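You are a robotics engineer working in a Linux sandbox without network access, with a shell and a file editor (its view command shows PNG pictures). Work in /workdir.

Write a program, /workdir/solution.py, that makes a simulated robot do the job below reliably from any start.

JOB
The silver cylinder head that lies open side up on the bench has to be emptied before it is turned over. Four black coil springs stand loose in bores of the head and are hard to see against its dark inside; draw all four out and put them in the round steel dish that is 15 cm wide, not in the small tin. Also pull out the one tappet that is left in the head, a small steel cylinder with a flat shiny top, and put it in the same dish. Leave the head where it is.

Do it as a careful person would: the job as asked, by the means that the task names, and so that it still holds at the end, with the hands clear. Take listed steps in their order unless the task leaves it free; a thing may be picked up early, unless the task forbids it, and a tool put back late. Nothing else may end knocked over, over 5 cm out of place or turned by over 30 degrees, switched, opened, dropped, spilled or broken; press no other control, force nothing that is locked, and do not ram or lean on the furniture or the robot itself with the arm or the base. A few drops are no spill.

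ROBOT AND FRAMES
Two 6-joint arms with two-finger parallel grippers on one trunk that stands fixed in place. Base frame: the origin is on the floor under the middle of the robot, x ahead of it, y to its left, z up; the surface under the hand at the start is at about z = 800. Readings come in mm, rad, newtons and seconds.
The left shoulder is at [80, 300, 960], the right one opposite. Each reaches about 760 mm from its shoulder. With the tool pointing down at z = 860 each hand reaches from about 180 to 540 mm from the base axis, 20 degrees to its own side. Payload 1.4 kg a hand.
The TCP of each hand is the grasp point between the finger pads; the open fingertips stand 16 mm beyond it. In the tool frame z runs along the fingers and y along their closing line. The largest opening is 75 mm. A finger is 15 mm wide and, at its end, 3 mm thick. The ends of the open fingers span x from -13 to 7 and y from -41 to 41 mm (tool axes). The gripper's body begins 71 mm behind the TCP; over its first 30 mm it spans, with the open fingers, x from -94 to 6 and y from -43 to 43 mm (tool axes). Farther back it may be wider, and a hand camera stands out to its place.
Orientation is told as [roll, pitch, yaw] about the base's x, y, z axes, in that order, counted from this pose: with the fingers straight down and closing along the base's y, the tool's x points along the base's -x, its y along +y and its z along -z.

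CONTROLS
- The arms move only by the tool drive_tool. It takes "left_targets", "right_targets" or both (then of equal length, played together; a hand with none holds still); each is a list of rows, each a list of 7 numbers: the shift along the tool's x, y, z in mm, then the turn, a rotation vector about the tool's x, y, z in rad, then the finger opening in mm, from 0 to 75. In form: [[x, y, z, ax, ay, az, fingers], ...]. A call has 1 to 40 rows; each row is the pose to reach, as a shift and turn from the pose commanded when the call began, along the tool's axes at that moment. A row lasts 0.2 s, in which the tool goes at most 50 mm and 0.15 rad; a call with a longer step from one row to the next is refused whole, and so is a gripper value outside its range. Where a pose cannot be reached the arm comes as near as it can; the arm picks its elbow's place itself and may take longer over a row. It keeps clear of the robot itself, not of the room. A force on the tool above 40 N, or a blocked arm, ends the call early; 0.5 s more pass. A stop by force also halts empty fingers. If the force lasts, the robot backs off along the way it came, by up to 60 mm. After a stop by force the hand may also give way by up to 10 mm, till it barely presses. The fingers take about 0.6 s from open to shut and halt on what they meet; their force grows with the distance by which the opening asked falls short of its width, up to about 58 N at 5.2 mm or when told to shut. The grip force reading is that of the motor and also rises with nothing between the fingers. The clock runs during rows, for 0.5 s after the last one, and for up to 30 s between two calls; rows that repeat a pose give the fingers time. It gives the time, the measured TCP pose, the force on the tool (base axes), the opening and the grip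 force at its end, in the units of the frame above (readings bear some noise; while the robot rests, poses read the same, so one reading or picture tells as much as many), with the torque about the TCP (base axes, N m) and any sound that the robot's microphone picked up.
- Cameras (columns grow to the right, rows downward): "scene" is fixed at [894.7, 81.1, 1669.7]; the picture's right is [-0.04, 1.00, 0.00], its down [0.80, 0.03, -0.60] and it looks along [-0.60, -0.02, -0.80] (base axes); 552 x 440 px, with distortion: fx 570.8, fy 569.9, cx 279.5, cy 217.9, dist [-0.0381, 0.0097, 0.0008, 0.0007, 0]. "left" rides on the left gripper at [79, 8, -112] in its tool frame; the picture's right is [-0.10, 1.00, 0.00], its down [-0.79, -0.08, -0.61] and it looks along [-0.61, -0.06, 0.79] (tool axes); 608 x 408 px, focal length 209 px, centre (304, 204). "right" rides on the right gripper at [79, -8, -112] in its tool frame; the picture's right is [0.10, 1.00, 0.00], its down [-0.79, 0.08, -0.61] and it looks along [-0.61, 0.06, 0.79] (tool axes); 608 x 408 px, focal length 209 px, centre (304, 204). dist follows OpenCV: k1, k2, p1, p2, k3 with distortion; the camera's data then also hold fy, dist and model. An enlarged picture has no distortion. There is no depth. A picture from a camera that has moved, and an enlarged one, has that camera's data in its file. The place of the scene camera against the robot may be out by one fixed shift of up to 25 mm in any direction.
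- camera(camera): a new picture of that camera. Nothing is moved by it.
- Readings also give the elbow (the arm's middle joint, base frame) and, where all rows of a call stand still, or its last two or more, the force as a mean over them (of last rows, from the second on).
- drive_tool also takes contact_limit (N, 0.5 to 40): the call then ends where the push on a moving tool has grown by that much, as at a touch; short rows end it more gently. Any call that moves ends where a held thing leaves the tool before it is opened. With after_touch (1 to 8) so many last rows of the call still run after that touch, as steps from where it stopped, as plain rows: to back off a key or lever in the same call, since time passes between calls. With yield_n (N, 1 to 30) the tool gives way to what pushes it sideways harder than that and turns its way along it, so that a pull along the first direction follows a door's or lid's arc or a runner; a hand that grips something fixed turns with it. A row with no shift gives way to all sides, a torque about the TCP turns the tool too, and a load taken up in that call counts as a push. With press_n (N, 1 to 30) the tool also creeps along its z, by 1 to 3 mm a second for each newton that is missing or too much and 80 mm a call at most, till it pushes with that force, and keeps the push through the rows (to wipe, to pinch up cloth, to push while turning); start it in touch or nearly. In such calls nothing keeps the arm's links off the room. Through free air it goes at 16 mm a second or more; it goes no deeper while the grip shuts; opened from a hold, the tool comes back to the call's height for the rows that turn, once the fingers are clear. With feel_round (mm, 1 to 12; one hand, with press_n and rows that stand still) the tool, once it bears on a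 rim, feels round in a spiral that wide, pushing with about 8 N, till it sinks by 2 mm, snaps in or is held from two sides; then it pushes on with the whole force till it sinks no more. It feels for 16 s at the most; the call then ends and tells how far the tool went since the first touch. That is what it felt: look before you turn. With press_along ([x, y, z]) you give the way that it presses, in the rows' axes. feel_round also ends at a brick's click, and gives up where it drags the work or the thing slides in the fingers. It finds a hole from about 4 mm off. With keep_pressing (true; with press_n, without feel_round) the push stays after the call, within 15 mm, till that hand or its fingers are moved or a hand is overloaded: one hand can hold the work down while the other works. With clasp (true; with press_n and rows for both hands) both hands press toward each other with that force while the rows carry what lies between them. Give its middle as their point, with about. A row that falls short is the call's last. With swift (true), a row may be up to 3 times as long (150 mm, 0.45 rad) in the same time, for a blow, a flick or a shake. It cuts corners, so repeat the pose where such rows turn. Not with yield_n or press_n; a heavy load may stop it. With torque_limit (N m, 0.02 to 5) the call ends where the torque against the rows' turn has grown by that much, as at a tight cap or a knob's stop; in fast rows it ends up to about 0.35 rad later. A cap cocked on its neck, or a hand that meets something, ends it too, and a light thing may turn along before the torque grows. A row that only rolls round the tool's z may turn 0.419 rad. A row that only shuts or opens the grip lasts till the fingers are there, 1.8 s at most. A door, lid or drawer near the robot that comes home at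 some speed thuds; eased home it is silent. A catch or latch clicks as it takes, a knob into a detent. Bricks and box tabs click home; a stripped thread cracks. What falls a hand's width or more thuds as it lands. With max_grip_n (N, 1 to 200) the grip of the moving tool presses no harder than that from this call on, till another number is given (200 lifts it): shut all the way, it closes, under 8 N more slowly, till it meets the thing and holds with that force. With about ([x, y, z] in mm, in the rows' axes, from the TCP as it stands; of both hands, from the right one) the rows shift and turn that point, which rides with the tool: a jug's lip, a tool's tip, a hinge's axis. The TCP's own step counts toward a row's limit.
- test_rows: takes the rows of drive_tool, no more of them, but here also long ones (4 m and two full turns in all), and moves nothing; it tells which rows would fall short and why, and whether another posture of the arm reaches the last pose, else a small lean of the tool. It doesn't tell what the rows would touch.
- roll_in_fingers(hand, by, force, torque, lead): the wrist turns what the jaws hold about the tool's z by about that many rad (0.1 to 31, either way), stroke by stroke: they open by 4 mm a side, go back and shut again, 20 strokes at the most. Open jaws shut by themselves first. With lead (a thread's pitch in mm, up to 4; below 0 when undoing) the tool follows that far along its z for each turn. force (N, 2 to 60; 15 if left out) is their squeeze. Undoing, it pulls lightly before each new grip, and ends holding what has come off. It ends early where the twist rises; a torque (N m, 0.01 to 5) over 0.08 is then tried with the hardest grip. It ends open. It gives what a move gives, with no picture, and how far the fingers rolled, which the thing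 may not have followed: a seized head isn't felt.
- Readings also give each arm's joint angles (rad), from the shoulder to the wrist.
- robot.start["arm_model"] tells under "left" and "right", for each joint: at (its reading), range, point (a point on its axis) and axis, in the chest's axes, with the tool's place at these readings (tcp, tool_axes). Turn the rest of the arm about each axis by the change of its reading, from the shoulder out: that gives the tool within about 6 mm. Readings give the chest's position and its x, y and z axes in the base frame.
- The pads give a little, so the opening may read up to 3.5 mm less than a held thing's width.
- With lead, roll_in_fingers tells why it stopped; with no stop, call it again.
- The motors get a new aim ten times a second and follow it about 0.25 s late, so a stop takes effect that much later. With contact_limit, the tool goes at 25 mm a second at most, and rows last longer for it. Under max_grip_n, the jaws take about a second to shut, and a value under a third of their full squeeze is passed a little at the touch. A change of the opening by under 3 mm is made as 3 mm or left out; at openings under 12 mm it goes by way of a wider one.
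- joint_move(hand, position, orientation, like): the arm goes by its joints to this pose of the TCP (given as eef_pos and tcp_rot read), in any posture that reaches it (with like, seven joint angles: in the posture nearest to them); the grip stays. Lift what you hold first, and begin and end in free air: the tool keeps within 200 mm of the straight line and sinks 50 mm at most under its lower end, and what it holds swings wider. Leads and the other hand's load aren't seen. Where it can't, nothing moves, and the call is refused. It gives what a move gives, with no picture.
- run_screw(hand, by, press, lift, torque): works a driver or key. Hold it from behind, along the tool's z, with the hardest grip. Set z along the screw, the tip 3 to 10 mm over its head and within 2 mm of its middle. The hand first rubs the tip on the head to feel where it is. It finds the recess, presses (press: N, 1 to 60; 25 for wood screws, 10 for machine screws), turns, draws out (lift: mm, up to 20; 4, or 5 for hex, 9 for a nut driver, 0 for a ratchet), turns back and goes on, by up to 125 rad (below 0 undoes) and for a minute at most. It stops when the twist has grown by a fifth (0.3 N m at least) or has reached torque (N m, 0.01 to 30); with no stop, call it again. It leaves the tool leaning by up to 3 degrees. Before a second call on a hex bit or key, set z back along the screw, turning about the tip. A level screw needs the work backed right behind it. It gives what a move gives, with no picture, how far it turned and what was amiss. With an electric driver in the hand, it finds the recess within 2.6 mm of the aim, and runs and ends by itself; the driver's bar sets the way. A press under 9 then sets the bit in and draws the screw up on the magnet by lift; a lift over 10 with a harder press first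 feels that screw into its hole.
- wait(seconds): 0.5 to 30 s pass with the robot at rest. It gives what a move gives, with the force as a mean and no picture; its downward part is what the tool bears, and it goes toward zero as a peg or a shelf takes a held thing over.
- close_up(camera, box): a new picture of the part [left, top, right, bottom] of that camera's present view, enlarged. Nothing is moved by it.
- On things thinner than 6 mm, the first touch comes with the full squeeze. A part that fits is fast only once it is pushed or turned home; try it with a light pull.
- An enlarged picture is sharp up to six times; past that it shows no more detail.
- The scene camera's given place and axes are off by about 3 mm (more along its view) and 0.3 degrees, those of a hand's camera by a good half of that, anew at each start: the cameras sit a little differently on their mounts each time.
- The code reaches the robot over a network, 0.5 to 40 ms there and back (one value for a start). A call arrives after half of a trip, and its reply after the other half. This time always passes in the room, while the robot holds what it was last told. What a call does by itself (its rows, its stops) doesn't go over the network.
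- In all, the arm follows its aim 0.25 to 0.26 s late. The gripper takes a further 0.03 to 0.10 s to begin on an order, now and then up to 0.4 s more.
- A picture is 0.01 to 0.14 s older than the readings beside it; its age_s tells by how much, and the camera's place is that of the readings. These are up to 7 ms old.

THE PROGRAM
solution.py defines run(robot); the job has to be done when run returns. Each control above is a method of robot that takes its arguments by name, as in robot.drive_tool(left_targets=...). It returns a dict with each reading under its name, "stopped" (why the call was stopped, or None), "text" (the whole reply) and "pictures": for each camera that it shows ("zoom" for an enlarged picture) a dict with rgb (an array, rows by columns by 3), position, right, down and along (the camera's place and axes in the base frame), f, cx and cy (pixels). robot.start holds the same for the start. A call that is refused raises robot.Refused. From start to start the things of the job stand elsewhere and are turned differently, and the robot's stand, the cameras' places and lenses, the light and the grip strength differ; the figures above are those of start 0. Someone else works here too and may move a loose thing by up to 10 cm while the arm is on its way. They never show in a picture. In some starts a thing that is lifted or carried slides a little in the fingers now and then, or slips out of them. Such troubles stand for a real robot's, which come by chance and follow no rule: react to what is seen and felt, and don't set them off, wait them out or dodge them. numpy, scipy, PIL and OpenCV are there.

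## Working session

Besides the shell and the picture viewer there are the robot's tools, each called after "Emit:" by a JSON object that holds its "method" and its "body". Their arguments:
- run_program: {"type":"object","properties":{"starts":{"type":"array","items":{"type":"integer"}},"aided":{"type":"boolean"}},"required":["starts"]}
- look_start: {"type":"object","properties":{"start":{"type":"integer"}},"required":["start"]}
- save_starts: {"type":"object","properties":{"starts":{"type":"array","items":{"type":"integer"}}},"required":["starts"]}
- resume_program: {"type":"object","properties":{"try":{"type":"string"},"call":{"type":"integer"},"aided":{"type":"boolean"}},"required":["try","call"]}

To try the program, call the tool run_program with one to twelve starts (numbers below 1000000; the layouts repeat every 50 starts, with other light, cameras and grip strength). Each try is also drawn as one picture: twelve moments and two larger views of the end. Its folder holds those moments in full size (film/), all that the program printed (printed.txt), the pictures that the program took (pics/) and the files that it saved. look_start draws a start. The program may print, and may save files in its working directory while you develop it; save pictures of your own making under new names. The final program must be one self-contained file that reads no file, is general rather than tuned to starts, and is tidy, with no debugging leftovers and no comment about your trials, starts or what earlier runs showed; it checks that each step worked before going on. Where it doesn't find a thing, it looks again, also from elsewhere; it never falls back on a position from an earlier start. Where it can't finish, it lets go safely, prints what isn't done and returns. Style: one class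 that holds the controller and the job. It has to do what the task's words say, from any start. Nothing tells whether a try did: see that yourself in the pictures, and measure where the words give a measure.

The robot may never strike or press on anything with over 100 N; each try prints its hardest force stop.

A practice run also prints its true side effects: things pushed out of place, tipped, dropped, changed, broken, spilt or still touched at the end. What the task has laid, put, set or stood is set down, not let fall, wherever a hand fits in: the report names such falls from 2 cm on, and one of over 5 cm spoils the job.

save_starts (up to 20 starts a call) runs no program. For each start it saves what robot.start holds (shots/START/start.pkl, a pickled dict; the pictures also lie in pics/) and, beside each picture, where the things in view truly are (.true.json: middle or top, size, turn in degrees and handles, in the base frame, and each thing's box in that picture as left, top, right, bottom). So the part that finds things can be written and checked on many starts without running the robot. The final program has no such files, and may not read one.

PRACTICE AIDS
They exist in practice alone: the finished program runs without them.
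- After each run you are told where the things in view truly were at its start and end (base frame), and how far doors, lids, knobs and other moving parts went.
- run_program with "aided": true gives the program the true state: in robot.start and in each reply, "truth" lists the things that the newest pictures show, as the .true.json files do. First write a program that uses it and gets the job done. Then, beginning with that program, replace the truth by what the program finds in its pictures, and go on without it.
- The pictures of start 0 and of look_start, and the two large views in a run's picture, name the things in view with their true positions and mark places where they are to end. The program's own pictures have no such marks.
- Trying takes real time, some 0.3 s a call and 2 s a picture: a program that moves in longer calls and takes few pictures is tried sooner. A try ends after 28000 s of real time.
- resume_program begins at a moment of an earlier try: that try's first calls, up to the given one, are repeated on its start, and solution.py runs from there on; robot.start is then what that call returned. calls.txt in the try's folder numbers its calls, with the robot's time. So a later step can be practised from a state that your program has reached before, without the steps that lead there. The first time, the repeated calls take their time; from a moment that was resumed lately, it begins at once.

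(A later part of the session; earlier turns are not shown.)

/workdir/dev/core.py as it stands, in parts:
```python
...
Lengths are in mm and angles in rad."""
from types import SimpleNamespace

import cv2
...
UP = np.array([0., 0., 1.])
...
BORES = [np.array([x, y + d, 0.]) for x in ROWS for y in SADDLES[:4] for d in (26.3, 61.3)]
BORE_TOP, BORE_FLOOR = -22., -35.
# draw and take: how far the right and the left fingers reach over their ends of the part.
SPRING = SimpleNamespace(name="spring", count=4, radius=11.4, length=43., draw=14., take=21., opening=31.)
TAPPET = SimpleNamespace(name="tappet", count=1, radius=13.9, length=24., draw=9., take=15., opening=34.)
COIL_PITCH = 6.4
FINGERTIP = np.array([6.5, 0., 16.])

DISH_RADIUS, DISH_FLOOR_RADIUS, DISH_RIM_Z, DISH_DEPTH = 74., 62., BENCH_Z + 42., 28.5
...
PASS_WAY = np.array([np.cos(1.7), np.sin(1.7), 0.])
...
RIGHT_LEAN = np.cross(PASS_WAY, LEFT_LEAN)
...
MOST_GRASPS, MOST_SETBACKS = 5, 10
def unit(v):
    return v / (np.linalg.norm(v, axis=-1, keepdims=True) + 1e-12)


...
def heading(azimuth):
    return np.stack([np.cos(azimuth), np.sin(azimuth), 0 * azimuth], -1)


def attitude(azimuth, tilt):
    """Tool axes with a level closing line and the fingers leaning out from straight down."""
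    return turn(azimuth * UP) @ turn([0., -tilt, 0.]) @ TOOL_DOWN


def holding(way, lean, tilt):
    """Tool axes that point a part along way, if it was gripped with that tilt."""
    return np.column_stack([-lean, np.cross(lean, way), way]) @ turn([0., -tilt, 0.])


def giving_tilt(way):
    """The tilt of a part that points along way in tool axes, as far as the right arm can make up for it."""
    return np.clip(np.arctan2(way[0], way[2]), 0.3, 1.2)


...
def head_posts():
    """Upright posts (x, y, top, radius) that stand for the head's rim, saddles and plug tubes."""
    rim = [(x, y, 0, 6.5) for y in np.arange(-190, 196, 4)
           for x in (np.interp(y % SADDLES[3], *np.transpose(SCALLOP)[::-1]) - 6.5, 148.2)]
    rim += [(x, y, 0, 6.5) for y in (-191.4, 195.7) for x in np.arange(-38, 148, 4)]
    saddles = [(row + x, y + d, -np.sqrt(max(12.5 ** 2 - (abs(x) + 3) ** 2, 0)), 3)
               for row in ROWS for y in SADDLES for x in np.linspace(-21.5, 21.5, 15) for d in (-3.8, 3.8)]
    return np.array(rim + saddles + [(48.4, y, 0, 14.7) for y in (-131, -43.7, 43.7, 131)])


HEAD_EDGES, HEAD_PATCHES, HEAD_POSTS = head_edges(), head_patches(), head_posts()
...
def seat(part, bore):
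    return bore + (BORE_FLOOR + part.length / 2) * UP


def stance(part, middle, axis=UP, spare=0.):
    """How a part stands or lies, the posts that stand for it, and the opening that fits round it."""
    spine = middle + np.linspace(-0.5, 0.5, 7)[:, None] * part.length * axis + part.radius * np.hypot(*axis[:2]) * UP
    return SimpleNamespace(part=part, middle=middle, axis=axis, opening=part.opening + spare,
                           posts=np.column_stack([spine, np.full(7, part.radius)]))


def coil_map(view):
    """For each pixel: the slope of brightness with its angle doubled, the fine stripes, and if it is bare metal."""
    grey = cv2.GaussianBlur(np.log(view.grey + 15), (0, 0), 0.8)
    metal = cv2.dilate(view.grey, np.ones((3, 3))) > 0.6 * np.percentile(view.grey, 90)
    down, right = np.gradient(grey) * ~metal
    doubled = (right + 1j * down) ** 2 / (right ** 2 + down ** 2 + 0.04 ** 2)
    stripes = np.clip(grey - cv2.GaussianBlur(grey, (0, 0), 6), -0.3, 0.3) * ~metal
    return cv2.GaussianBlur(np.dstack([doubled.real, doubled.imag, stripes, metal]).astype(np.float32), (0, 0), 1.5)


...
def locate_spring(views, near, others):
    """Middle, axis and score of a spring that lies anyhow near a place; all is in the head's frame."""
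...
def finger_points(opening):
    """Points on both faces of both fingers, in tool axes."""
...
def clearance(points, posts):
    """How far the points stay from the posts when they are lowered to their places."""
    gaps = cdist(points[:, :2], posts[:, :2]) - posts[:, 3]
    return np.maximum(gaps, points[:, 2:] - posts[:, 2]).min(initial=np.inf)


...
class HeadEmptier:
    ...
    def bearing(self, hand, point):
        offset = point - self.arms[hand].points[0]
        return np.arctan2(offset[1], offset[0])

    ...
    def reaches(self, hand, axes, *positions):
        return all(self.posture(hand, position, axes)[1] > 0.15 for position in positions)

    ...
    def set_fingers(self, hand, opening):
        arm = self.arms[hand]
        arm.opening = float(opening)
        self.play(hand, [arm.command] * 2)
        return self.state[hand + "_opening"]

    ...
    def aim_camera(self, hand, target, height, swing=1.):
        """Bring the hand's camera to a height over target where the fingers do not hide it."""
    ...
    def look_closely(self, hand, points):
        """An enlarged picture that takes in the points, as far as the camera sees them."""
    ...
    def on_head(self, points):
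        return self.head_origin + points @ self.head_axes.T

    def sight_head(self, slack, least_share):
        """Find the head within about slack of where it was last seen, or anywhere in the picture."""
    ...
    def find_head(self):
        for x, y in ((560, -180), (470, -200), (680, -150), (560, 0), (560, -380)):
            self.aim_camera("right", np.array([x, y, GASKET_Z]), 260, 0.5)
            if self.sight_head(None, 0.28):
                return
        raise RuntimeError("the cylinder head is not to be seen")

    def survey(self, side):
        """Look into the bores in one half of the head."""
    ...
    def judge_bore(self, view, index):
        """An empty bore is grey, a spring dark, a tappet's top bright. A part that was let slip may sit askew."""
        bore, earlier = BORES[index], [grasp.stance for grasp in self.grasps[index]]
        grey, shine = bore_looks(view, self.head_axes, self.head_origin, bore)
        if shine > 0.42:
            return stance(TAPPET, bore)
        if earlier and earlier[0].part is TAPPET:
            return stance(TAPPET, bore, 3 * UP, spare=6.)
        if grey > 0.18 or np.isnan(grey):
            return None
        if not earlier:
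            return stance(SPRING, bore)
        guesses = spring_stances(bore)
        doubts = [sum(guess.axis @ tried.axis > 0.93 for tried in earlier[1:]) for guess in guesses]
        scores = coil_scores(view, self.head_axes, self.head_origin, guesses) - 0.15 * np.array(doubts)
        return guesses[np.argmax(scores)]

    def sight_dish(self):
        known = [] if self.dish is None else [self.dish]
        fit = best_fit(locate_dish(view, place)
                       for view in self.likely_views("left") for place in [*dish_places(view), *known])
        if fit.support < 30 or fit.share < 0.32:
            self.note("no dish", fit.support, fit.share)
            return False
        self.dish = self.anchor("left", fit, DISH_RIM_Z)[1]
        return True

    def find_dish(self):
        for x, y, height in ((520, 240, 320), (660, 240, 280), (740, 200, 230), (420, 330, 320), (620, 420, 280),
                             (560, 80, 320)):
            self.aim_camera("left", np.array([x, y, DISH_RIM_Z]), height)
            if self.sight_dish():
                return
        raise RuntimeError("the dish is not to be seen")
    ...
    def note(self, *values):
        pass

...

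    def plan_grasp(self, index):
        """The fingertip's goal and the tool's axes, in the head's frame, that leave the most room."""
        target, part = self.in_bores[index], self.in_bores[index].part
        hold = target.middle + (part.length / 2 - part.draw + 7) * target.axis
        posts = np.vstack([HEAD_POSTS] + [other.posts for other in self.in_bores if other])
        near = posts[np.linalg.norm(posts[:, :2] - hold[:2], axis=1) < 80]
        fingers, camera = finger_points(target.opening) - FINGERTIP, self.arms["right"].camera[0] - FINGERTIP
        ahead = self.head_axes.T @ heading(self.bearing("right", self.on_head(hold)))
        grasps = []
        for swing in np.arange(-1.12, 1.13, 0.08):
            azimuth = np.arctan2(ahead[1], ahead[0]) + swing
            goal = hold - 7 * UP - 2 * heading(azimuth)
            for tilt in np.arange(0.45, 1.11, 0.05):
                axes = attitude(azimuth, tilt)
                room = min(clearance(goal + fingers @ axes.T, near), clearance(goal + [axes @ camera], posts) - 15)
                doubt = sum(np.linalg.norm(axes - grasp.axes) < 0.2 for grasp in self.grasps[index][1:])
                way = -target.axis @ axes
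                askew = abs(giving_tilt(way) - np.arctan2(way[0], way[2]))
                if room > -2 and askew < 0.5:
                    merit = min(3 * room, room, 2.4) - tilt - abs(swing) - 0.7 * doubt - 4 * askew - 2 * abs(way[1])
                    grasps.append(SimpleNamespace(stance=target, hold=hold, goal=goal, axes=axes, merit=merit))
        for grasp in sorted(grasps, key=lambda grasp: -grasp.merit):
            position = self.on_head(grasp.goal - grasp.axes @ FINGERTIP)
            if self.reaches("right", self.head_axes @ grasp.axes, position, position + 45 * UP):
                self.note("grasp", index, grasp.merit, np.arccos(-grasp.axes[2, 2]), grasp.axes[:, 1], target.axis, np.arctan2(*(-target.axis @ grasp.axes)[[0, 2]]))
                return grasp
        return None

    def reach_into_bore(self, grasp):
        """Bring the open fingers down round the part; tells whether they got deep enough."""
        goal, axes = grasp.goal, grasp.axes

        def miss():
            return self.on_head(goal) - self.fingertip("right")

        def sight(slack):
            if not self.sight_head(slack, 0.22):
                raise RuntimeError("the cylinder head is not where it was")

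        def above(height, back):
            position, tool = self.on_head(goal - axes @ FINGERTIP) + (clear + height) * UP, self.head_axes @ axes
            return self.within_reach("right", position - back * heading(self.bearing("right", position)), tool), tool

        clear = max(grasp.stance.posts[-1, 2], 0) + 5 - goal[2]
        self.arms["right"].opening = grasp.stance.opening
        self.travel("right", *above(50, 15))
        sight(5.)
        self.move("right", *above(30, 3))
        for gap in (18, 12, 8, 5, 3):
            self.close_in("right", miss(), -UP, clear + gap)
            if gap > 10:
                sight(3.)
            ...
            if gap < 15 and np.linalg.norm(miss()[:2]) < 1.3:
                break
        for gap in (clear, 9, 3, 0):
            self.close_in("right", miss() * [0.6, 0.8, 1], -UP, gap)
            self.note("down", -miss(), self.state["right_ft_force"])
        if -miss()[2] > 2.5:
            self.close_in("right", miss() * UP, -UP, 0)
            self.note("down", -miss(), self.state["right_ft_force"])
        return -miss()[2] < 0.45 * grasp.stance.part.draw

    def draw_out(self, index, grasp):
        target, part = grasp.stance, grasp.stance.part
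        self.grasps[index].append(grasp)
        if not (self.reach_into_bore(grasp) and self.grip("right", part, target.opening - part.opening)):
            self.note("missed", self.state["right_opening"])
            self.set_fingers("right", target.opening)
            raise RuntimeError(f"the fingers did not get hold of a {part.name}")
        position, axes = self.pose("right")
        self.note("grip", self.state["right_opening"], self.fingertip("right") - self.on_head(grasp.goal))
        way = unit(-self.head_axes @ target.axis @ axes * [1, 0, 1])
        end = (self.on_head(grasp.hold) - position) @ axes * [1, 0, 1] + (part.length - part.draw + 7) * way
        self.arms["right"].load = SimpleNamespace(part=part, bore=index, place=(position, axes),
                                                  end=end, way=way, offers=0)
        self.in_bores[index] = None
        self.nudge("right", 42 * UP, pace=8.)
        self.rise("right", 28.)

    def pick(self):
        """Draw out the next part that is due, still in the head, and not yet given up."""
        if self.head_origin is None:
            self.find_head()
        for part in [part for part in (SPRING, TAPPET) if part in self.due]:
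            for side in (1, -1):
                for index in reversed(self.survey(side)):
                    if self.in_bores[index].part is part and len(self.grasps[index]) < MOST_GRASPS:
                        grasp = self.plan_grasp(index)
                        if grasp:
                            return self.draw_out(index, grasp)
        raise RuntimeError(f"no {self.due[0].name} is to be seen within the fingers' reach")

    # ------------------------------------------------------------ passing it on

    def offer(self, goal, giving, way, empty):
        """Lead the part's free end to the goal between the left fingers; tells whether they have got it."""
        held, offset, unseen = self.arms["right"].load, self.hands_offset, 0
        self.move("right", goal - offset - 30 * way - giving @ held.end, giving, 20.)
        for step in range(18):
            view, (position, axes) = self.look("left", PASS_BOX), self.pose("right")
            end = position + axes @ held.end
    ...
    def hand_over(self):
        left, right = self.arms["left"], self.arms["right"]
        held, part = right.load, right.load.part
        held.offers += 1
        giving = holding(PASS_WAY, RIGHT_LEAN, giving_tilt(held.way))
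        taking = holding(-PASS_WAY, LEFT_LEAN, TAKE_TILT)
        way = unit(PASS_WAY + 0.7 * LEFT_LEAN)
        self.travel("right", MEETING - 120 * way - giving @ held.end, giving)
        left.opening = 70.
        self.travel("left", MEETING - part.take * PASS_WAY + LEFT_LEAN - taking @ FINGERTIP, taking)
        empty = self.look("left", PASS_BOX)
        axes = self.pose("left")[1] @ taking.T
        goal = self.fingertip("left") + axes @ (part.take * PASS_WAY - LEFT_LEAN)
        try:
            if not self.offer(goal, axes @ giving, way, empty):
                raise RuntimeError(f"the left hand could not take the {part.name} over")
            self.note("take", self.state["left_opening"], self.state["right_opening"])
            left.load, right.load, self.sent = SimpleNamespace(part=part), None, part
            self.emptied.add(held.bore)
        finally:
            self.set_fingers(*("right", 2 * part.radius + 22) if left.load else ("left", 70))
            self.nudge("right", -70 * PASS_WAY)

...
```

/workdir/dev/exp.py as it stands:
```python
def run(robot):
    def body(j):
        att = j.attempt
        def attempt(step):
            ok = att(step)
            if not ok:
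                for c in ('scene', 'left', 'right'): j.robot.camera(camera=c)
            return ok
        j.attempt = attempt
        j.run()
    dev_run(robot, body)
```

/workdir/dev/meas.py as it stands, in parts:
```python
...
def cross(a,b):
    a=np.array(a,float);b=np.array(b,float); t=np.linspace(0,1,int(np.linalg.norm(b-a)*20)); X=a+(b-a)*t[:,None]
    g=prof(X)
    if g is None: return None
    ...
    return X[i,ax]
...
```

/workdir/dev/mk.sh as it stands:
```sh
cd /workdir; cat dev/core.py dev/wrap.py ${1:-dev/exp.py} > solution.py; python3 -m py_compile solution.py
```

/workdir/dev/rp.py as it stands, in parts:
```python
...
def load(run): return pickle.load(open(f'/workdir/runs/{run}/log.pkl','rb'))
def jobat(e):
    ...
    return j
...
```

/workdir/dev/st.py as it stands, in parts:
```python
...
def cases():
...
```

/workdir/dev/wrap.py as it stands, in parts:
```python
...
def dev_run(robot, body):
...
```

```bash
cd /workdir/dev && python3 - <<'EOF'
s=open('core.py').read()
def rep(a,b,n=1):
    global s
    assert s.count(a)==n,(a,s.count(a))
    s=s.replace(a,b)
rep("FINGERTIP = np.array([6.5, 0., 16.])\n","# In tool axes: the lowest corner of the fingers, and the place on the pads that a part's axis is to cross.\nFINGERTIP, PAD = np.array([6.5, 0., 16.]), np.array([1., 0., 11.5])\n")
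rep("# draw and take: how far the right and the left fingers reach over their ends of the part.\n","# draw: how far from its end the right hand's pads hold a part; take: how far the left fingers reach over it.\n")
rep("draw=14.","draw=7.");rep("draw=9.","draw=2.")
rep('''    return np.clip(np.arctan2(way[0], way[2]), 0.3, 1.2)
''','''    tilt = np.arctan2(way[0], way[2])
    return np.clip(tilt, 0.3, 1.4) if tilt > -0.1 else np.clip(tilt, -0.8, -0.3)
''')
rep('''"""Upright posts (x, y, top, radius) that stand for the head's rim, saddles and plug tubes."""''','''"""Upright posts (x, y, top, radius) that stand for the head's rim, saddles, plug tubes and bores."""''')
rep('''    return np.array(rim + saddles + [(48.4, y, 0, 14.7) for y in (-131, -43.7, 43.7, 131)])
''','''    tubes = [(48.4, y, 0, 14.7) for y in (-131, -43.7, 43.7, 131)] + [(x, y, BORE_TOP - 2, 17) for x, y, _ in BORES]
    return np.array(rim + saddles + tubes)
''')
rep('''        """An empty bore is grey, a spring dark, a tappet's top bright. A part that was let slip may sit askew."""
        bore, earlier = BORES[index], [grasp.stance for grasp in self.grasps[index]]
''','''        """An empty bore is grey, a spring dark, a tappet's top bright. A tappet that was let slip may sit askew."""
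        bore, earlier = BORES[index], [grasp.stance.part for grasp in self.grasps[index]]
''')
a=s.index("        if shine > 0.42:"); b=s.index("    def sight_dish(self)")
s=s[:a]+'''        if shine > 0.42:
            return stance(TAPPET, seat(TAPPET, bore))
        if TAPPET in earlier:
            return stance(TAPPET, seat(TAPPET, bore) + 3 * UP, spare=6.)
        return stance(SPRING, seat(SPRING, bore)) if grey <= 0.18 else None

    def trace_spring(self, index):
        """Look from three sides for a spring that has slipped or been missed: it may lean or lie anyhow."""
        last, views = self.grasps[index][-1].stance.middle * [1, 1, 0], []
        for shift in ((50, 0, 0), (0, -70, 0), (0, 70, 0)):
            self.aim_camera("right", self.on_head(last + shift), 175 + 10 * (self.setbacks % 3), 0.5)
            if self.sight_head(10., 0.3):
                view = self.look_closely("right", self.on_head(last + 70 * heading(np.arange(8) * np.pi / 4)))
                view.position = (view.position - self.head_origin) @ self.head_axes
                view.axes = self.head_axes.T @ view.axes
                views.append(view)
        if len(views) < 2:
            return None
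        others = [other.middle for other in self.in_bores if other and other.part is SPRING]
        middle, axis, score = locate_spring(views, last, others)
        self.note("traced", index, middle - BORES[index], axis, score)
        if score < 0.03:
            return None
        seated = seat(SPRING, BORES[index])
        if axis[2] > 0.97 and np.linalg.norm((middle - seated) * [1, 1, 0.6]) < 5:
            return stance(SPRING, seated)
        return stance(SPRING, middle, axis, spare=4.)

'''+s[b:]
a=s.index("    def plan_grasp(self"); b=s.index("    def reach_into_bore(")
s=s[:a]+'''    def possible_grasps(self, target):
        """Grasps at either end of a part, with the closing line square to it, that let it be passed on."""
        ahead = self.head_axes.T @ heading(self.bearing("right", self.on_head(target.middle)))
        across = np.cross(UP, ahead)
        for way in [way for way in (-target.axis, target.axis) if way[2] < 0.6]:
            hold = target.middle - (target.part.length / 2 - target.part.draw) * way
            for swing, tilt in product(np.arange(-1.12, 1.13, 0.08), np.arange(0.2, 1.21, 0.05)):
                along = attitude(np.arctan2(ahead[1], ahead[0]) + swing, tilt)[:, 2]
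                for closing in unit(np.cross([along, -along], way)):
                    axes = np.column_stack([np.cross(closing, along), closing, along])
                    lean = np.arctan2(way @ axes[:, 0], way @ along)
                    askew = abs(giving_tilt(way @ axes) - lean)
                    if 0.05 < abs(lean) and askew < 0.35 and closing @ across > -0.4:
                        merit = -abs(tilt - 0.45) - np.arccos(min(closing @ across, 1)) - 4 * askew
                        yield SimpleNamespace(stance=target, way=way @ axes, axes=axes, merit=merit,
                                              goal=hold + axes @ (FINGERTIP - PAD))

    def plan_grasp(self, index):
        """The fingertip's goal and the tool's axes, in the head's frame, that leave the most room."""
        target = self.in_bores[index]
        posts = np.vstack([HEAD_POSTS] + [other.posts for other in self.in_bores if other])
        near = posts[np.linalg.norm(posts[:, :2] - target.middle[:2], axis=1) < 90]
        fingers, camera = finger_points(target.opening) - FINGERTIP, self.arms["right"].camera[0] - FINGERTIP
        grasps = []
        for grasp in self.possible_grasps(target):
            room = min(clearance(grasp.goal + fingers @ grasp.axes.T, near),
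                       clearance(grasp.goal + [grasp.axes @ camera], posts) - 15)
            doubt = sum(np.linalg.norm(grasp.axes - tried.axes) < 0.2 for tried in self.grasps[index][1:])
            grasp.merit += min(3 * room, room, 2.4) - 0.7 * doubt
            grasps += [grasp] * int(room > -2.5)
        for grasp in sorted(grasps, key=lambda grasp: -grasp.merit):
            position = self.on_head(grasp.goal - grasp.axes @ FINGERTIP)
            if self.reaches("right", self.head_axes @ grasp.axes, position, position + 45 * UP):
                self.note("grasp", index, grasp.merit, np.arccos(-grasp.axes[2, 2]), grasp.axes[:, 1], target.axis, np.arctan2(*grasp.way[[0, 2]]))
                return grasp
        return None

'''+s[b:]
rep("from types import SimpleNamespace\n","from itertools import product\nfrom types import SimpleNamespace\n")
rep("return -miss()[2] < 0.45 * grasp.stance.part.draw","return -miss()[2] < 0.45 * (grasp.stance.part.draw + 7)")
rep("clear = max(grasp.stance.posts[-1, 2], 0) + 5 - goal[2]","clear = grasp.stance.posts[:, 2].max(initial=0) + 5 - goal[2]")
rep('''        way = unit(-self.head_axes @ target.axis @ axes * [1, 0, 1])
        end = (self.on_head(grasp.hold) - position) @ axes * [1, 0, 1] + (part.length - part.draw + 7) * way
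''','''        way = unit(self.head_axes @ grasp.axes @ grasp.way @ axes * [1, 0, 1])
        hold = self.on_head(grasp.goal + grasp.axes @ (PAD - FINGERTIP))
        end = (hold - position) @ axes * [1, 0, 1] + (part.length - part.draw) * way
''')
a=s.index("    def pick(self)"); b=s.index("    # ------------------------------------------------------------ passing it on")
s=s[:a]+'''    def parts_in_turn(self):
        """The bores whose parts are due and have just been seen: first any spring that has been disturbed."""
        for index, grasps in enumerate(self.grasps):
            if 0 < len(grasps) < MOST_GRASPS and grasps[0].stance.part is SPRING and index not in self.emptied:
                self.in_bores[index] = None
                self.in_bores[index] = self.trace_spring(index)
                if self.in_bores[index]:
                    yield index
        for part, side in product([part for part in (SPRING, TAPPET) if part in self.due], (1, -1)):
            yield from (index for index in reversed(self.survey(side)) if self.in_bores[index].part is part)

    def pick(self):
        """Draw out the next part that is due, still in the head, and not yet given up."""
        if self.head_origin is None:
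            self.find_head()
            self.survey(-1)
        for index in self.parts_in_turn():
            grasp = len(self.grasps[index]) < MOST_GRASPS and self.plan_grasp(index)
            if grasp:
                return self.draw_out(index, grasp)
        raise RuntimeError(f"no {self.due[0].name} is to be seen within the fingers' reach")

'''+s[b:]
rep('''        giving = holding(PASS_WAY, RIGHT_LEAN, giving_tilt(held.way))
''','''        tilt = giving_tilt(held.way)
        giving = holding(PASS_WAY, np.sign(tilt) * RIGHT_LEAN, tilt)
''')
open('core.py','w').write(s)
EOF
cat > st9.py <<'EOF'
from st import *
import time,sys,core_v8
np.set_printoptions(precision=2)
J={}
def job(run):
    f=glob.glob(f'/workdir/runs/0[23]*_start{run}')[-1]; L=load(f.split('/')[-1]); j=jobat([e for e in L if 'stray' in e][0]); j.grasps=[[] for _ in BORES]; return j
def fill(j,idx):
    j.in_bores=[None]*16
    for k in range(3,idx): j.in_bores[k]=stance(SPRING,seat(SPRING,BORES[k]))
    j.in_bores[7]=stance(TAPPET,seat(TAPPET,BORES[7]))
if sys.argv[1]=='ref':
  for g in cases():
    j=job(g['run']); fill(j,g['index']); m,a=g['ref']; j.in_bores[g['index']]=stance(SPRING,m,a,4.)
    j.note=lambda *v:print(g['run'],'%.1f tilt %.2f'%v[2:4],v[4],v[5],'T %.2f'%v[6])
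    if not j.plan_grasp(g['index']): print(g['run'],g['index'],'NONE',m-BORES[g['index']],a)
else:
  for run in ('204','206','211'):
    j=job(run); print(run,j.head_origin)
    j.note=lambda *v:print('  ',v[1],'%.1f tilt %.2f'%v[2:4],v[4],v[5],'T %.2f'%v[6])
    for idx in (6,5,4,3,7):
        fill(j,idx if idx<7 else 3)
        if idx<7: j.in_bores[idx]=stance(SPRING,seat(SPRING,BORES[idx]))
        t=time.time(); j.plan_grasp(idx)
    print(time.time()-t)
    for idx,m,a in ((6,[2,36,0.4],[0,1,0.01]),(6,[0,35,0.4],[1,0,0.01]),(3,[-23,-3,-11],[0,1,.02]),(3,[35,7,-25],[.5,.5,.7]),(5,[37,8,-22],[-.8,.2,.56]),(3,[0,-17,-10.6],[0,1,.01])):
        fill(j,idx); j.in_bores[idx]=stance(SPRING,BORES[idx]+m,unit(np.array(a)),4.)
        if not j.plan_grasp(idx): print('   NONE',idx,m,a)
EOF
python3 st9.py ref > o1.txt & python3 st9.py x > o2.txt; wait; cat o1.txt o2.txt
```

```text
181 -0.5 tilt 0.80 [-0.92  0.34  0.2 ] [-0.22 -0.86  0.47] T -0.29
182 1.6 tilt 0.40 [-0.27  0.96  0.01] [0.75 0.2  0.63] T 1.29
183 -6.4 tilt 0.60 [-0.18  0.93  0.32] [ 0.79 -0.06  0.61] T 1.38
184 -7.2 tilt 0.85 [ 0.1   0.97 -0.23] [ 0.95 -0.02  0.32] T -1.09
200 2.0 tilt 0.70 [-0.62  0.78 -0.09] [0.47 0.46 0.75] T 1.41
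201 0.8 tilt 1.10 [ 0.49  0.86 -0.17] [-0.41  0.39  0.82] T 0.51
202 -7.2 tilt 0.85 [-0.14  0.97 -0.19] [0.95 0.19 0.25] T -1.00
203 -3.0 tilt 0.65 [-0.23  0.89 -0.39] [-0.97 -0.25 -0.  ] T -1.05
204 -1.6 tilt 0.65 [-0.85 -0.44 -0.29] [-0.52  0.61  0.59] T 1.49
204 2.2 tilt 0.45 [-0.43  0.89 -0.19] [-0.18  0.12  0.98] T 0.30
204 -0.6 tilt 0.35 [0.14 0.97 0.21] [ 0.92 -0.2   0.32] T 1.52
205 -7.0 tilt 0.65 [-0.45  0.86 -0.24] [-0.79 -0.26  0.55] T -0.36
205 -9.0 tilt 0.70 [-0.09  0.86  0.5 ] [ 0.93 -0.11  0.35] T 1.64
205 -2.2 tilt 0.35 [0.58 0.74 0.34] [-0.69  0.22  0.69] T -0.74
206 6 NONE [  5.02   6.88 -11.48] [0.54 0.7  0.47]
206 -0.8 tilt 0.85 [-0.57  0.77  0.3 ] [0.68 0.23 0.7 ] T 1.56
206 1.0 tilt 0.50 [0.8  0.51 0.31] [ 0.11 -0.64  0.76] T 1.04
207 -6.0 tilt 0.35 [-0.47  0.86 -0.2 ] [-0.76 -0.28  0.59] T -0.63
207 -2.6 tilt 0.25 [-0.36  0.93 -0.02] [-0.78 -0.29  0.56] T -0.73
207 0.3 tilt 0.30 [0.6  0.74 0.3 ] [-0.59  0.16  0.79] T -0.60
208 2.2 tilt 0.60 [-0.43  0.9   0.06] [-0.24 -0.18  0.96] T 0.30
208 -1.7 tilt 0.65 [-0.38  0.87  0.3 ] [0.73 0.09 0.67] T 1.37
208 0.9 tilt 0.65 [-0.37  0.85  0.37] [-0.74 -0.51  0.44] T -0.54
209 -8.1 tilt 0.90 [ 0.04  0.99 -0.14] [ 0.99 -0.02  0.13] T -0.82
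209 -1.0 tilt 0.50 [ 0.41  0.9  -0.12] [ 0.85 -0.33  0.41] T 1.63
209 1.1 tilt 0.45 [-0.95  0.31 -0.09] [-0.3  -0.78  0.55] T -0.55
210 6 NONE [ -8.87   5.35 -10.8 ] [-0.83  0.53  0.18]
210 -8.4 tilt 0.85 [ 0.12  0.96 -0.27] [ 0.98 -0.07  0.19] T -0.96
210 2.3 tilt 0.50 [-0.21  0.98 -0.01] [-0.    0.01  1.  ] T 0.50
211 -1.6 tilt 0.55 [-0.72  0.69  0.11] [0.67 0.63 0.4 ] T 1.70
211 1.9 tilt 0.45 [-0.72  0.69  0.05] [ 0.05 -0.02  1.  ] T 0.47
211 -1.3 tilt 0.65 [-0.48  0.83  0.28] [0.73 0.2  0.66] T 1.41
204 [ 532.72 -169.69  930.  ]
   6 2.2 tilt 0.50 [-0.34  0.94  0.  ] [0. 0. 1.] T 0.50
   5 1.9 tilt 0.55 [-0.73  0.69  0.  ] [0. 0. 1.] T 0.55
   4 2.4 tilt 0.45 [-0.34  0.94  0.  ] [0. 0. 1.] T 0.45
   3 2.2 tilt 0.45 [-0.4   0.92  0.  ] [0. 0. 1.] T 0.45
   7 1.7 tilt 0.70 [-0.86  0.51  0.  ] [0. 0. 1.] T 0.70
0.6688222885131836
   6 1.0 tilt 0.80 [-1.    0.   -0.05] [0.   1.   0.01] T -0.78
   6 0.7 tilt 0.85 [-0.    0.92  0.4 ] [1.   0.   0.01] T -0.82
   NONE 3 [-23, -3, -11] [0, 1, 0.02]
   3 -7.4 tilt 0.75 [-0.06  0.83 -0.55] [0.5 0.5 0.7] T 1.07
   5 -3.3 tilt 0.40 [0.4  0.88 0.25] [-0.8   0.2   0.56] T -0.64
   3 0.4 tilt 0.70 [-0.98  0.   -0.19] [0.   1.   0.01] T -0.90
206 [ 584.04 -120.39  930.  ]
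   6 1.9 tilt 0.75 [-0.35  0.94  0.  ] [0. 0. 1.] T 0.75
   5 1.6 tilt 0.75 [ 0.04  1.   -0.  ] [0. 0. 1.] T 0.75
   4 2.2 tilt 0.65 [-0.38  0.93  0.  ] [0. 0. 1.] T 0.65
   3 2.1 tilt 0.55 [-0.37  0.93  0.  ] [0. 0. 1.] T 0.55
   7 0.4 tilt 0.80 [-0.6  0.8  0. ] [0. 0. 1.] T 0.80
2.427111864089966
   6 0.8 tilt 0.85 [-0.93  0.   -0.37] [0.   1.   0.01] T -0.80
   6 0.5 tilt 0.75 [-0.    0.92  0.4 ] [1.   0.   0.01] T -0.93
   NONE 3 [-23, -3, -11] [0, 1, 0.02]
   NONE 3 [35, 7, -25] [0.5, 0.5, 0.7]
   5 -8.4 tilt 0.80 [0.45 0.83 0.34] [-0.8   0.2   0.56] T -0.19
   3 -0.5 tilt 0.75 [-0.97  0.   -0.23] [0.   1.   0.01] T -0.86
211 [ 484.24 -219.21  930.  ]
   6 2.3 tilt 0.45 [-0.33  0.94  0.  ] [0. 0. 1.] T 0.45
   5 2.0 tilt 0.50 [ 0.01  1.   -0.  ] [0. 0. 1.] T 0.50
   4 2.4 tilt 0.45 [-0.23  0.97  0.  ] [0. 0. 1.] T 0.45
   3 2.2 tilt 0.50 [-0.03  1.    0.  ] [0. 0. 1.] T 0.50
   7 1.6 tilt 0.70 [-0.86  0.51  0.  ] [0. 0. 1.] T 0.70
0.5983016490936279
   6 1.0 tilt 0.80 [-1.    0.   -0.05] [0.   1.   0.01] T -0.78
   6 0.7 tilt 0.85 [-0.    0.92  0.4 ] [1.   0.   0.01] T -0.82
   NONE 3 [-23, -3, -11] [0, 1, 0.02]
   3 -6.6 tilt 0.65 [-0.08  0.84 -0.54] [0.5 0.5 0.7] T 0.90
   5 -1.4 tilt 0.35 [0.38 0.89 0.23] [-0.8   0.2   0.56] T -0.69
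   3 -0.4 tilt 0.55 [-0.98  0.   -0.22] [0.   1.   0.01] T -1.07
```

```bash
cd /workdir/dev && python3 - <<'EOF'
s=open('core.py').read()
def rep(a,b,n=1):
    global s
    assert s.count(a)==n,(a,s.count(a))
    s=s.replace(a,b)
a=s.index("    spine = middle + np.linspace(-0.5"); b=s.index("def coil_map(view)")
s=s[:a]+'''    side = unit(np.cross(axis, [0.6, 0.8, 0.01]))
    ring = (part.radius - 3) * heading(np.arange(16) * np.pi / 8) @ [side, np.cross(axis, side), axis]
    skin = np.vstack([middle + ring + height * axis for height in np.linspace(-0.5, 0.5, 8) * part.length])
    return SimpleNamespace(part=part, middle=middle, axis=axis, opening=part.opening + spare,
                           posts=np.column_stack([skin + 3 * np.hypot(*axis[:2]) * UP, np.full(len(skin), 3)]))


'''+s[b:]
rep('''                        yield SimpleNamespace(stance=target, way=way @ axes, axes=axes, merit=merit,
                                              goal=hold + axes @ (FINGERTIP - PAD))
''','''                        for aside in (0,) if target.axis is UP else (-2.5, 0, 2.5):
                            yield SimpleNamespace(stance=target, way=way @ axes, axes=axes, merit=merit - abs(aside) / 5,
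                                                  goal=hold + aside * closing + axes @ (FINGERTIP - PAD))
''')
rep("axis=1) < 90]","axis=1) < 70]")
rep("spare=4.)","spare=1.)")
open('core.py','w').write(s)
EOF
sed -i 's/,4\.)/,1.)/' st9.py; time (python3 st9.py ref > o1.txt & python3 st9.py x > o2.txt; wait); cat o1.txt o2.txt
```

```text
181 -0.8 tilt 0.80 [-0.92  0.34  0.2 ] [-0.22 -0.86  0.47] T -0.29
182 2.2 tilt 0.45 [-0.29  0.96  0.04] [0.75 0.2  0.63] T 1.34
183 -0.5 tilt 0.65 [ 0.08  1.   -0.01] [ 0.79 -0.06  0.61] T 1.56
184 -4.4 tilt 0.90 [ 0.03  1.   -0.04] [ 0.95 -0.02  0.32] T -1.00
200 2.0 tilt 0.70 [-0.62  0.78 -0.09] [0.47 0.46 0.75] T 1.41
201 0.8 tilt 1.10 [ 0.49  0.86 -0.17] [-0.41  0.39  0.82] T 0.51
202 -7.7 tilt 0.55 [-0.27  0.9   0.34] [0.95 0.19 0.25] T 1.73
203 -2.8 tilt 0.65 [-0.24  0.92 -0.31] [-0.97 -0.25 -0.  ] T -0.99
204 -0.5 tilt 0.30 [0.85 0.46 0.27] [-0.52  0.61  0.59] T -0.78
204 2.1 tilt 0.45 [-0.33  0.93 -0.17] [-0.18  0.12  0.98] T 0.29
204 0.3 tilt 0.35 [0.2  0.98 0.05] [ 0.92 -0.2   0.32] T 1.59
205 -4.6 tilt 0.60 [-0.47  0.84 -0.28] [-0.79 -0.26  0.55] T -0.42
205 -5.7 tilt 0.55 [0.02 0.97 0.23] [ 0.93 -0.11  0.35] T 1.70
205 -0.8 tilt 0.35 [0.58 0.74 0.34] [-0.69  0.22  0.69] T -0.74
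206 -9.6 tilt 0.90 [-0.46  0.71 -0.53] [0.54 0.7  0.47] T 1.72
206 -0.7 tilt 0.85 [-0.59  0.73  0.34] [0.68 0.23 0.7 ] T 1.53
206 0.1 tilt 0.60 [0.83 0.48 0.28] [ 0.11 -0.64  0.76] T 1.19
207 -4.8 tilt 0.40 [-0.51  0.82 -0.27] [-0.76 -0.28  0.59] T -0.61
207 0.1 tilt 0.40 [-0.29  0.95  0.1 ] [-0.78 -0.29  0.56] T -0.59
207 0.3 tilt 0.30 [0.6  0.74 0.29] [-0.59  0.16  0.79] T -0.63
208 2.2 tilt 0.60 [-0.43  0.9   0.06] [-0.24 -0.18  0.96] T 0.30
208 -0.6 tilt 0.70 [-0.4   0.86  0.31] [0.73 0.09 0.67] T 1.42
208 0.6 tilt 0.45 [-0.47  0.86  0.21] [-0.74 -0.51  0.44] T -0.70
209 -1.4 tilt 0.85 [ 0.04  0.98 -0.2 ] [ 0.99 -0.02  0.13] T -0.88
209 0.4 tilt 0.50 [ 0.41  0.9  -0.12] [ 0.85 -0.33  0.41] T 1.63
209 1.1 tilt 0.45 [-0.95  0.31 -0.09] [-0.3  -0.78  0.55] T -0.55
210 6 NONE [ -8.87   5.35 -10.8 ] [-0.83  0.53  0.18]
210 -5.5 tilt 0.75 [0.05 1.   0.07] [ 0.98 -0.07  0.19] T -1.02
210 2.3 tilt 0.50 [-0.21  0.98 -0.01] [-0.    0.01  1.  ] T 0.50
211 -1.5 tilt 0.45 [-0.71  0.7   0.09] [0.67 0.63 0.4 ] T 1.60
211 1.9 tilt 0.45 [-0.72  0.69  0.05] [ 0.05 -0.02  1.  ] T 0.47
211 -0.5 tilt 0.65 [-0.54  0.76  0.36] [0.73 0.2  0.66] T 1.34
204 [ 532.72 -169.69  930.  ]
   6 2.2 tilt 0.50 [-0.34  0.94  0.  ] [0. 0. 1.] T 0.50
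   5 1.9 tilt 0.55 [-0.73  0.69  0.  ] [0. 0. 1.] T 0.55
   4 2.4 tilt 0.45 [-0.34  0.94  0.  ] [0. 0. 1.] T 0.45
   3 2.2 tilt 0.45 [-0.4   0.92  0.  ] [0. 0. 1.] T 0.45
   7 1.7 tilt 0.70 [-0.86  0.51  0.  ] [0. 0. 1.] T 0.70
0.8735764026641846
   6 1.0 tilt 0.80 [-1.    0.   -0.05] [0.   1.   0.01] T -0.78
   6 0.7 tilt 0.80 [ 0.  1. -0.] [1.   0.   0.01] T -0.78
   NONE 3 [-23, -3, -11] [0, 1, 0.02]
   3 -1.0 tilt 0.70 [-0.16  0.85 -0.49] [0.5 0.5 0.7] T 1.12
   5 -1.5 tilt 0.45 [0.38 0.9  0.22] [-0.8   0.2   0.56] T -0.56
   3 0.4 tilt 0.70 [-0.98  0.   -0.19] [0.   1.   0.01] T -0.90
206 [ 584.04 -120.39  930.  ]
   6 1.9 tilt 0.75 [-0.35  0.94  0.  ] [0. 0. 1.] T 0.75
   5 1.6 tilt 0.75 [ 0.04  1.   -0.  ] [0. 0. 1.] T 0.75
   4 2.2 tilt 0.65 [-0.38  0.93  0.  ] [0. 0. 1.] T 0.65
   3 2.1 tilt 0.55 [-0.37  0.93  0.  ] [0. 0. 1.] T 0.55
   7 0.4 tilt 0.80 [-0.6  0.8  0. ] [0. 0. 1.] T 0.80
2.917907953262329
   6 -0.6 tilt 0.85 [-0.93  0.   -0.37] [0.   1.   0.01] T -0.80
   6 0.6 tilt 0.85 [-0.    1.    0.01] [1.   0.   0.01] T -0.73
   NONE 3 [-23, -3, -11] [0, 1, 0.02]
   3 -2.7 tilt 0.85 [-0.15  0.85 -0.5 ] [0.5 0.5 0.7] T 1.33
   5 -5.7 tilt 0.80 [0.45 0.83 0.34] [-0.8   0.2   0.56] T -0.19
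   3 0.1 tilt 0.75 [-0.97  0.   -0.23] [0.   1.   0.01] T -0.86
211 [ 484.24 -219.21  930.  ]
   6 2.3 tilt 0.45 [-0.33  0.94  0.  ] [0. 0. 1.] T 0.45
   5 2.0 tilt 0.50 [ 0.01  1.   -0.  ] [0. 0. 1.] T 0.50
   4 2.4 tilt 0.45 [-0.23  0.97  0.  ] [0. 0. 1.] T 0.45
   3 2.2 tilt 0.50 [-0.03  1.    0.  ] [0. 0. 1.] T 0.50
   7 1.6 tilt 0.70 [-0.86  0.51  0.  ] [0. 0. 1.] T 0.70
0.5985028743743896
   6 1.0 tilt 0.80 [-1.    0.   -0.05] [0.   1.   0.01] T -0.78
   6 0.8 tilt 0.80 [-0.  1.  0.] [1.   0.   0.01] T -0.78
   NONE 3 [-23, -3, -11] [0, 1, 0.02]
   3 -0.7 tilt 0.55 [-0.22  0.86 -0.46] [0.5 0.5 0.7] T 0.94
   5 -0.7 tilt 0.40 [0.37 0.9  0.21] [-0.8   0.2   0.56] T -0.62
   3 -0.3 tilt 0.55 [-0.98  0.   -0.22] [0.   1.   0.01] T -1.07
real	2m21.328s
user	3m33.787s
sys	0m0.870s
```

```bash
cd /workdir && cat > dev/exp_drop4.py <<'EOF'
def run(robot):
    def body(j):
        rnd = np.random.default_rng(int(abs(robot.start['right_eef_pos'][0]) * 10 + abs(robot.start['left_eef_pos'][1]) * 1000))
        nudge, done = j.nudge, set()
        globals()['MOST_SETBACKS'] = 18
        h = [np.array(t['centre']) for t in robot.start['truth'] if 'cylinder head' in t['name']][0] + [-5, 0, 50]
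        def nudge2(hand, offset, *a, **k):
            load = j.arms['right'].load
            if hand == 'right' and np.allclose(offset, 42 * UP) and load.part is SPRING and load.bore not in done:
                done.add(load.bore)
                nudge('right', 25 * UP, pace=8.)
                nudge('right', rnd.uniform(13, 45) * UP + rnd.uniform(8, 24) * heading(rnd.uniform(0, 6.28)), pace=8.)
                j.set_fingers('right', 36)
                j.arms['right'].load = None
                raise RuntimeError('test drop')
            nudge(hand, offset, *a, **k)
        tr = j.trace_spring
        def trace(index):
            r = tr(index)
            j.note('TRUTH', str([(np.round(np.array(t['centre']) - h - BORES[index]).astype(int).tolist(), t['tilt']) for t in j.robot.log[-1]['reply'].get('truth', []) if 'valve spring' in t['name'] and t['centre'][1] < 100]))
            return r
        j.nudge, j.trace_spring = nudge2, trace
        j.run()
    dev_run(robot, body)
EOF
bash dev/mk.sh dev/exp_drop4.py
```

```text
(no output)
```

Emit:
{"method": "run_program", "body": {"starts": [212,213,214,215], "aided": true}}

```text
start 212: the program ran to its end; ended at 1272 s after 722 calls; force stops 0; side effects: spring was dropped, not set down; valve spring was let fall 5 cm into its place; picture: runs/031_start212/film.png
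truly, at the start (base frame, mm): valve spring middle [483.0, -196.0, 916.0], turned -90.0 degrees; spring dish top [561.0, 285.0, 814.0], turned -121.0 degrees; valve spring middle [483.0, -142.0, 916.0], turned -90.0 degrees; valve spring middle [483.0, -108.0, 916.0], turned -90.0 degrees; valve spring middle [483.0, -56.0, 916.0], turned -90.0 degrees; number one tappet middle [482.0, -21.0, 907.0], turned -90.0 degrees; spring dish middle [561.0, 285.0, 821.0], turned -121.0 degrees; twin-cam cylinder head middle [488.0, -170.0, 880.0], turned -90.0 degrees; cotton rag middle [751.0, 557.0, 817.0], its own corners [[822.0, 660.0, 801.0], [843.0, 517.0, 801.0], [763.0, 592.0, 847.0], [615.0, 662.0, 801.0]], 23% lying open
truly, at the end (base frame, mm): valve spring middle [490.0, -194.0, 918.0], turned -73.0 degrees; spring dish top [561.0, 285.0, 814.0], turned -121.0 degrees; valve spring middle [503.0, -130.0, 919.0], turned 11.0 degrees; valve spring middle [594.0, 306.0, 835.0], turned -91.0 degrees; valve spring middle [594.0, 264.0, 835.0], turned -139.0 degrees; number one tappet middle [482.0, -21.0, 907.0], turned -90.0 degrees; twin-cam cylinder head middle [488.0, -170.0, 880.0], turned -90.0 degrees; spring dish middle [561.0, 285.0, 821.0], turned -121.0 degrees; stripped engine middle [858.0, -428.0, 1102.0], turned -115.0 degrees
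truly, parts that move: flywheel turns from 0 (shut) to 360 (open) degrees: -0 at the start, -0 to -0 on the way, -0 at the end
Setback: test drop
Setback: test drop
Setback: the left hand could not take the spring over
Setback: the left hand could not take the spring over
Setback: the left hand could not take the spring over
Setback: test drop
Setback: the left hand could not take the spring over
Setback: the left hand could not take the spring over
Setback: the left hand could not take the spring over
Setback: the left hand could not take the spring over
Setback: the left hand could not take the spring over
Setback: the left hand could not take the spring over
Setback: the left hand could not take the spring over
Setback: the left hand could not take the spring over
Setback: the left hand could not take the spring over
Setback: the fingers did not get hold of a spring
Setback: test drop
Setback: the fingers did not get hold of a spring
Not done. Not seen in the dish: spring, spring, tappet.

start 213: the program ran to its end; ended at 1305 s after 762 calls; force stops 0; side effects: spring was dropped, not set down; valve spring was let fall 7 cm into its place; picture: runs/031_start213/film.png
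truly, at the start (base frame, mm): valve spring middle [533.0, -196.0, 916.0], turned -90.0 degrees; spring dish top [615.0, 299.0, 814.0], turned 129.0 degrees; valve spring middle [533.0, -142.0, 916.0], turned -90.0 degrees; valve spring middle [533.0, -108.0, 916.0], turned -90.0 degrees; valve spring middle [533.0, -56.0, 916.0], turned -90.0 degrees; number one tappet middle [532.0, -21.0, 907.0], turned -90.0 degrees; spring dish middle [615.0, 299.0, 821.0], turned 129.0 degrees; twin-cam cylinder head middle [538.0, -170.0, 880.0], turned -90.0 degrees
truly, at the end (base frame, mm): valve spring middle [534.0, -227.0, 920.0], turned 126.0 degrees; spring dish top [615.0, 299.0, 814.0], turned 129.0 degrees; valve spring middle [647.0, 323.0, 835.0], turned -179.0 degrees; valve spring middle [644.0, 278.0, 835.0], turned -163.0 degrees; valve spring middle [559.0, -25.0, 915.0], turned -30.0 degrees; number one tappet middle [532.0, -21.0, 907.0], turned -91.0 degrees; twin-cam cylinder head middle [538.0, -170.0, 880.0], turned -90.0 degrees; spring dish middle [615.0, 299.0, 821.0], turned 129.0 degrees
truly, parts that move: flywheel turns from 0 (shut) to 360 (open) degrees: -0 at the start, -0 to -0 on the way, -0 at the end
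Setback: test drop
Setback: the fingers did not get hold of a spring
Setback: test drop
Setback: test drop
Setback: test drop
Setback: the left hand could not take the spring over
Setback: the left hand could not take the spring over
Setback: the left hand could not take the spring over
Setback: the left hand could not take the spring over
Setback: the left hand could not take the spring over
Setback: the left hand could not take the spring over
Setback: the left hand could not take the spring over
Setback: the left hand could not take the spring over
Setback: the left hand could not take the spring over
Setback: the left hand could not take the spring over
Setback: the left hand could not take the spring over
Setback: the left hand could not take the spring over
Setback: the fingers did not get hold of a spring
Not done. Not seen in the dish: spring, spring, tappet.

start 214: the program ran to its end; ended at 1285 s after 894 calls; force stops 0; side effects: valve spring was let fall 5 cm into its place; picture: runs/031_start214/film.png
truly, at the start (base frame, mm): valve spring middle [583.0, -246.0, 916.0], turned -90.0 degrees; spring dish top [613.0, 190.0, 814.0], turned 119.0 degrees; valve spring middle [583.0, -192.0, 916.0], turned -90.0 degrees; valve spring middle [583.0, -158.0, 916.0], turned -90.0 degrees; valve spring middle [583.0, -106.0, 916.0], turned -90.0 degrees; number one tappet middle [582.0, -71.0, 907.0], turned -90.0 degrees; spring dish middle [613.0, 190.0, 821.0], turned 119.0 degrees; twin-cam cylinder head middle [588.0, -220.0, 880.0], turned -90.0 degrees
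truly, at the end (base frame, mm): valve spring middle [603.0, 154.0, 835.0], turned 124.0 degrees; spring dish top [613.0, 190.0, 814.0], turned 119.0 degrees; valve spring middle [652.0, 206.0, 835.0], turned 23.0 degrees; valve spring middle [637.0, 163.0, 835.0], turned -147.0 degrees; valve spring middle [589.0, -103.0, 919.0], turned -83.0 degrees; number one tappet middle [615.0, 228.0, 826.0], turned 180.0 degrees; twin-cam cylinder head middle [587.0, -220.0, 880.0], turned -90.0 degrees; spring dish middle [613.0, 190.0, 821.0], turned 119.0 degrees
truly, parts that move: flywheel turns from 0 (shut) to 360 (open) degrees: -0 at the start, -0 to -0 on the way, -0 at the end
Setback: test drop
Setback: the fingers did not get hold of a spring
Setback: the fingers did not get hold of a spring
Setback: the fingers did not get hold of a spring
Setback: the fingers did not get hold of a spring
Setback: test drop
Setback: the fingers did not get hold of a spring
Setback: the cylinder head is not where it was
Setback: test drop
Setback: the fingers did not get hold of a spring
Setback: the fingers did not get hold of a spring
Setback: test drop
Setback: the left hand could not take the spring over
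Setback: the left hand could not take the spring over
Setback: the left hand could not take the spring over
Setback: no spring is to be seen within the fingers' reach
Setback: no spring is to be seen within the fingers' reach
Setback: no spring is to be seen within the fingers' reach
Not done. Not seen in the dish: spring.

start 215: the program ran to its end; ended at 734 s after 471 calls; force stops 0; side effects: none; picture: runs/031_start215/film.png
truly, at the start (base frame, mm): valve spring middle [583.0, -246.0, 916.0], turned -90.0 degrees; spring dish top [513.0, 223.0, 814.0], turned 161.0 degrees; valve spring middle [583.0, -192.0, 916.0], turned -90.0 degrees; valve spring middle [583.0, -158.0, 916.0], turned -90.0 degrees; valve spring middle [583.0, -106.0, 916.0], turned -90.0 degrees; number one tappet middle [582.0, -71.0, 907.0], turned -90.0 degrees; spring dish middle [513.0, 223.0, 821.0], turned 161.0 degrees; twin-cam cylinder head middle [588.0, -220.0, 880.0], turned -90.0 degrees
truly, at the end (base frame, mm): valve spring middle [517.0, 260.0, 835.0], turned 171.0 degrees; spring dish top [513.0, 223.0, 814.0], turned 161.0 degrees; valve spring middle [505.0, 186.0, 835.0], turned 171.0 degrees; valve spring middle [545.0, 239.0, 835.0], turned -99.0 degrees; valve spring middle [542.0, 197.0, 835.0], turned 153.0 degrees; number one tappet middle [491.0, 228.0, 826.0], turned -130.0 degrees; spring dish middle [513.0, 223.0, 821.0], turned 161.0 degrees; twin-cam cylinder head middle [588.0, -220.0, 880.0], turned -90.0 degrees
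truly, parts that move: flywheel turns from 0 (shut) to 360 (open) degrees: -0 at the start, -0 to -0 on the way, -0 at the end
Setback: test drop
Setback: test drop
Setback: test drop
Setback: test drop
Done: all five parts are in the dish.
```

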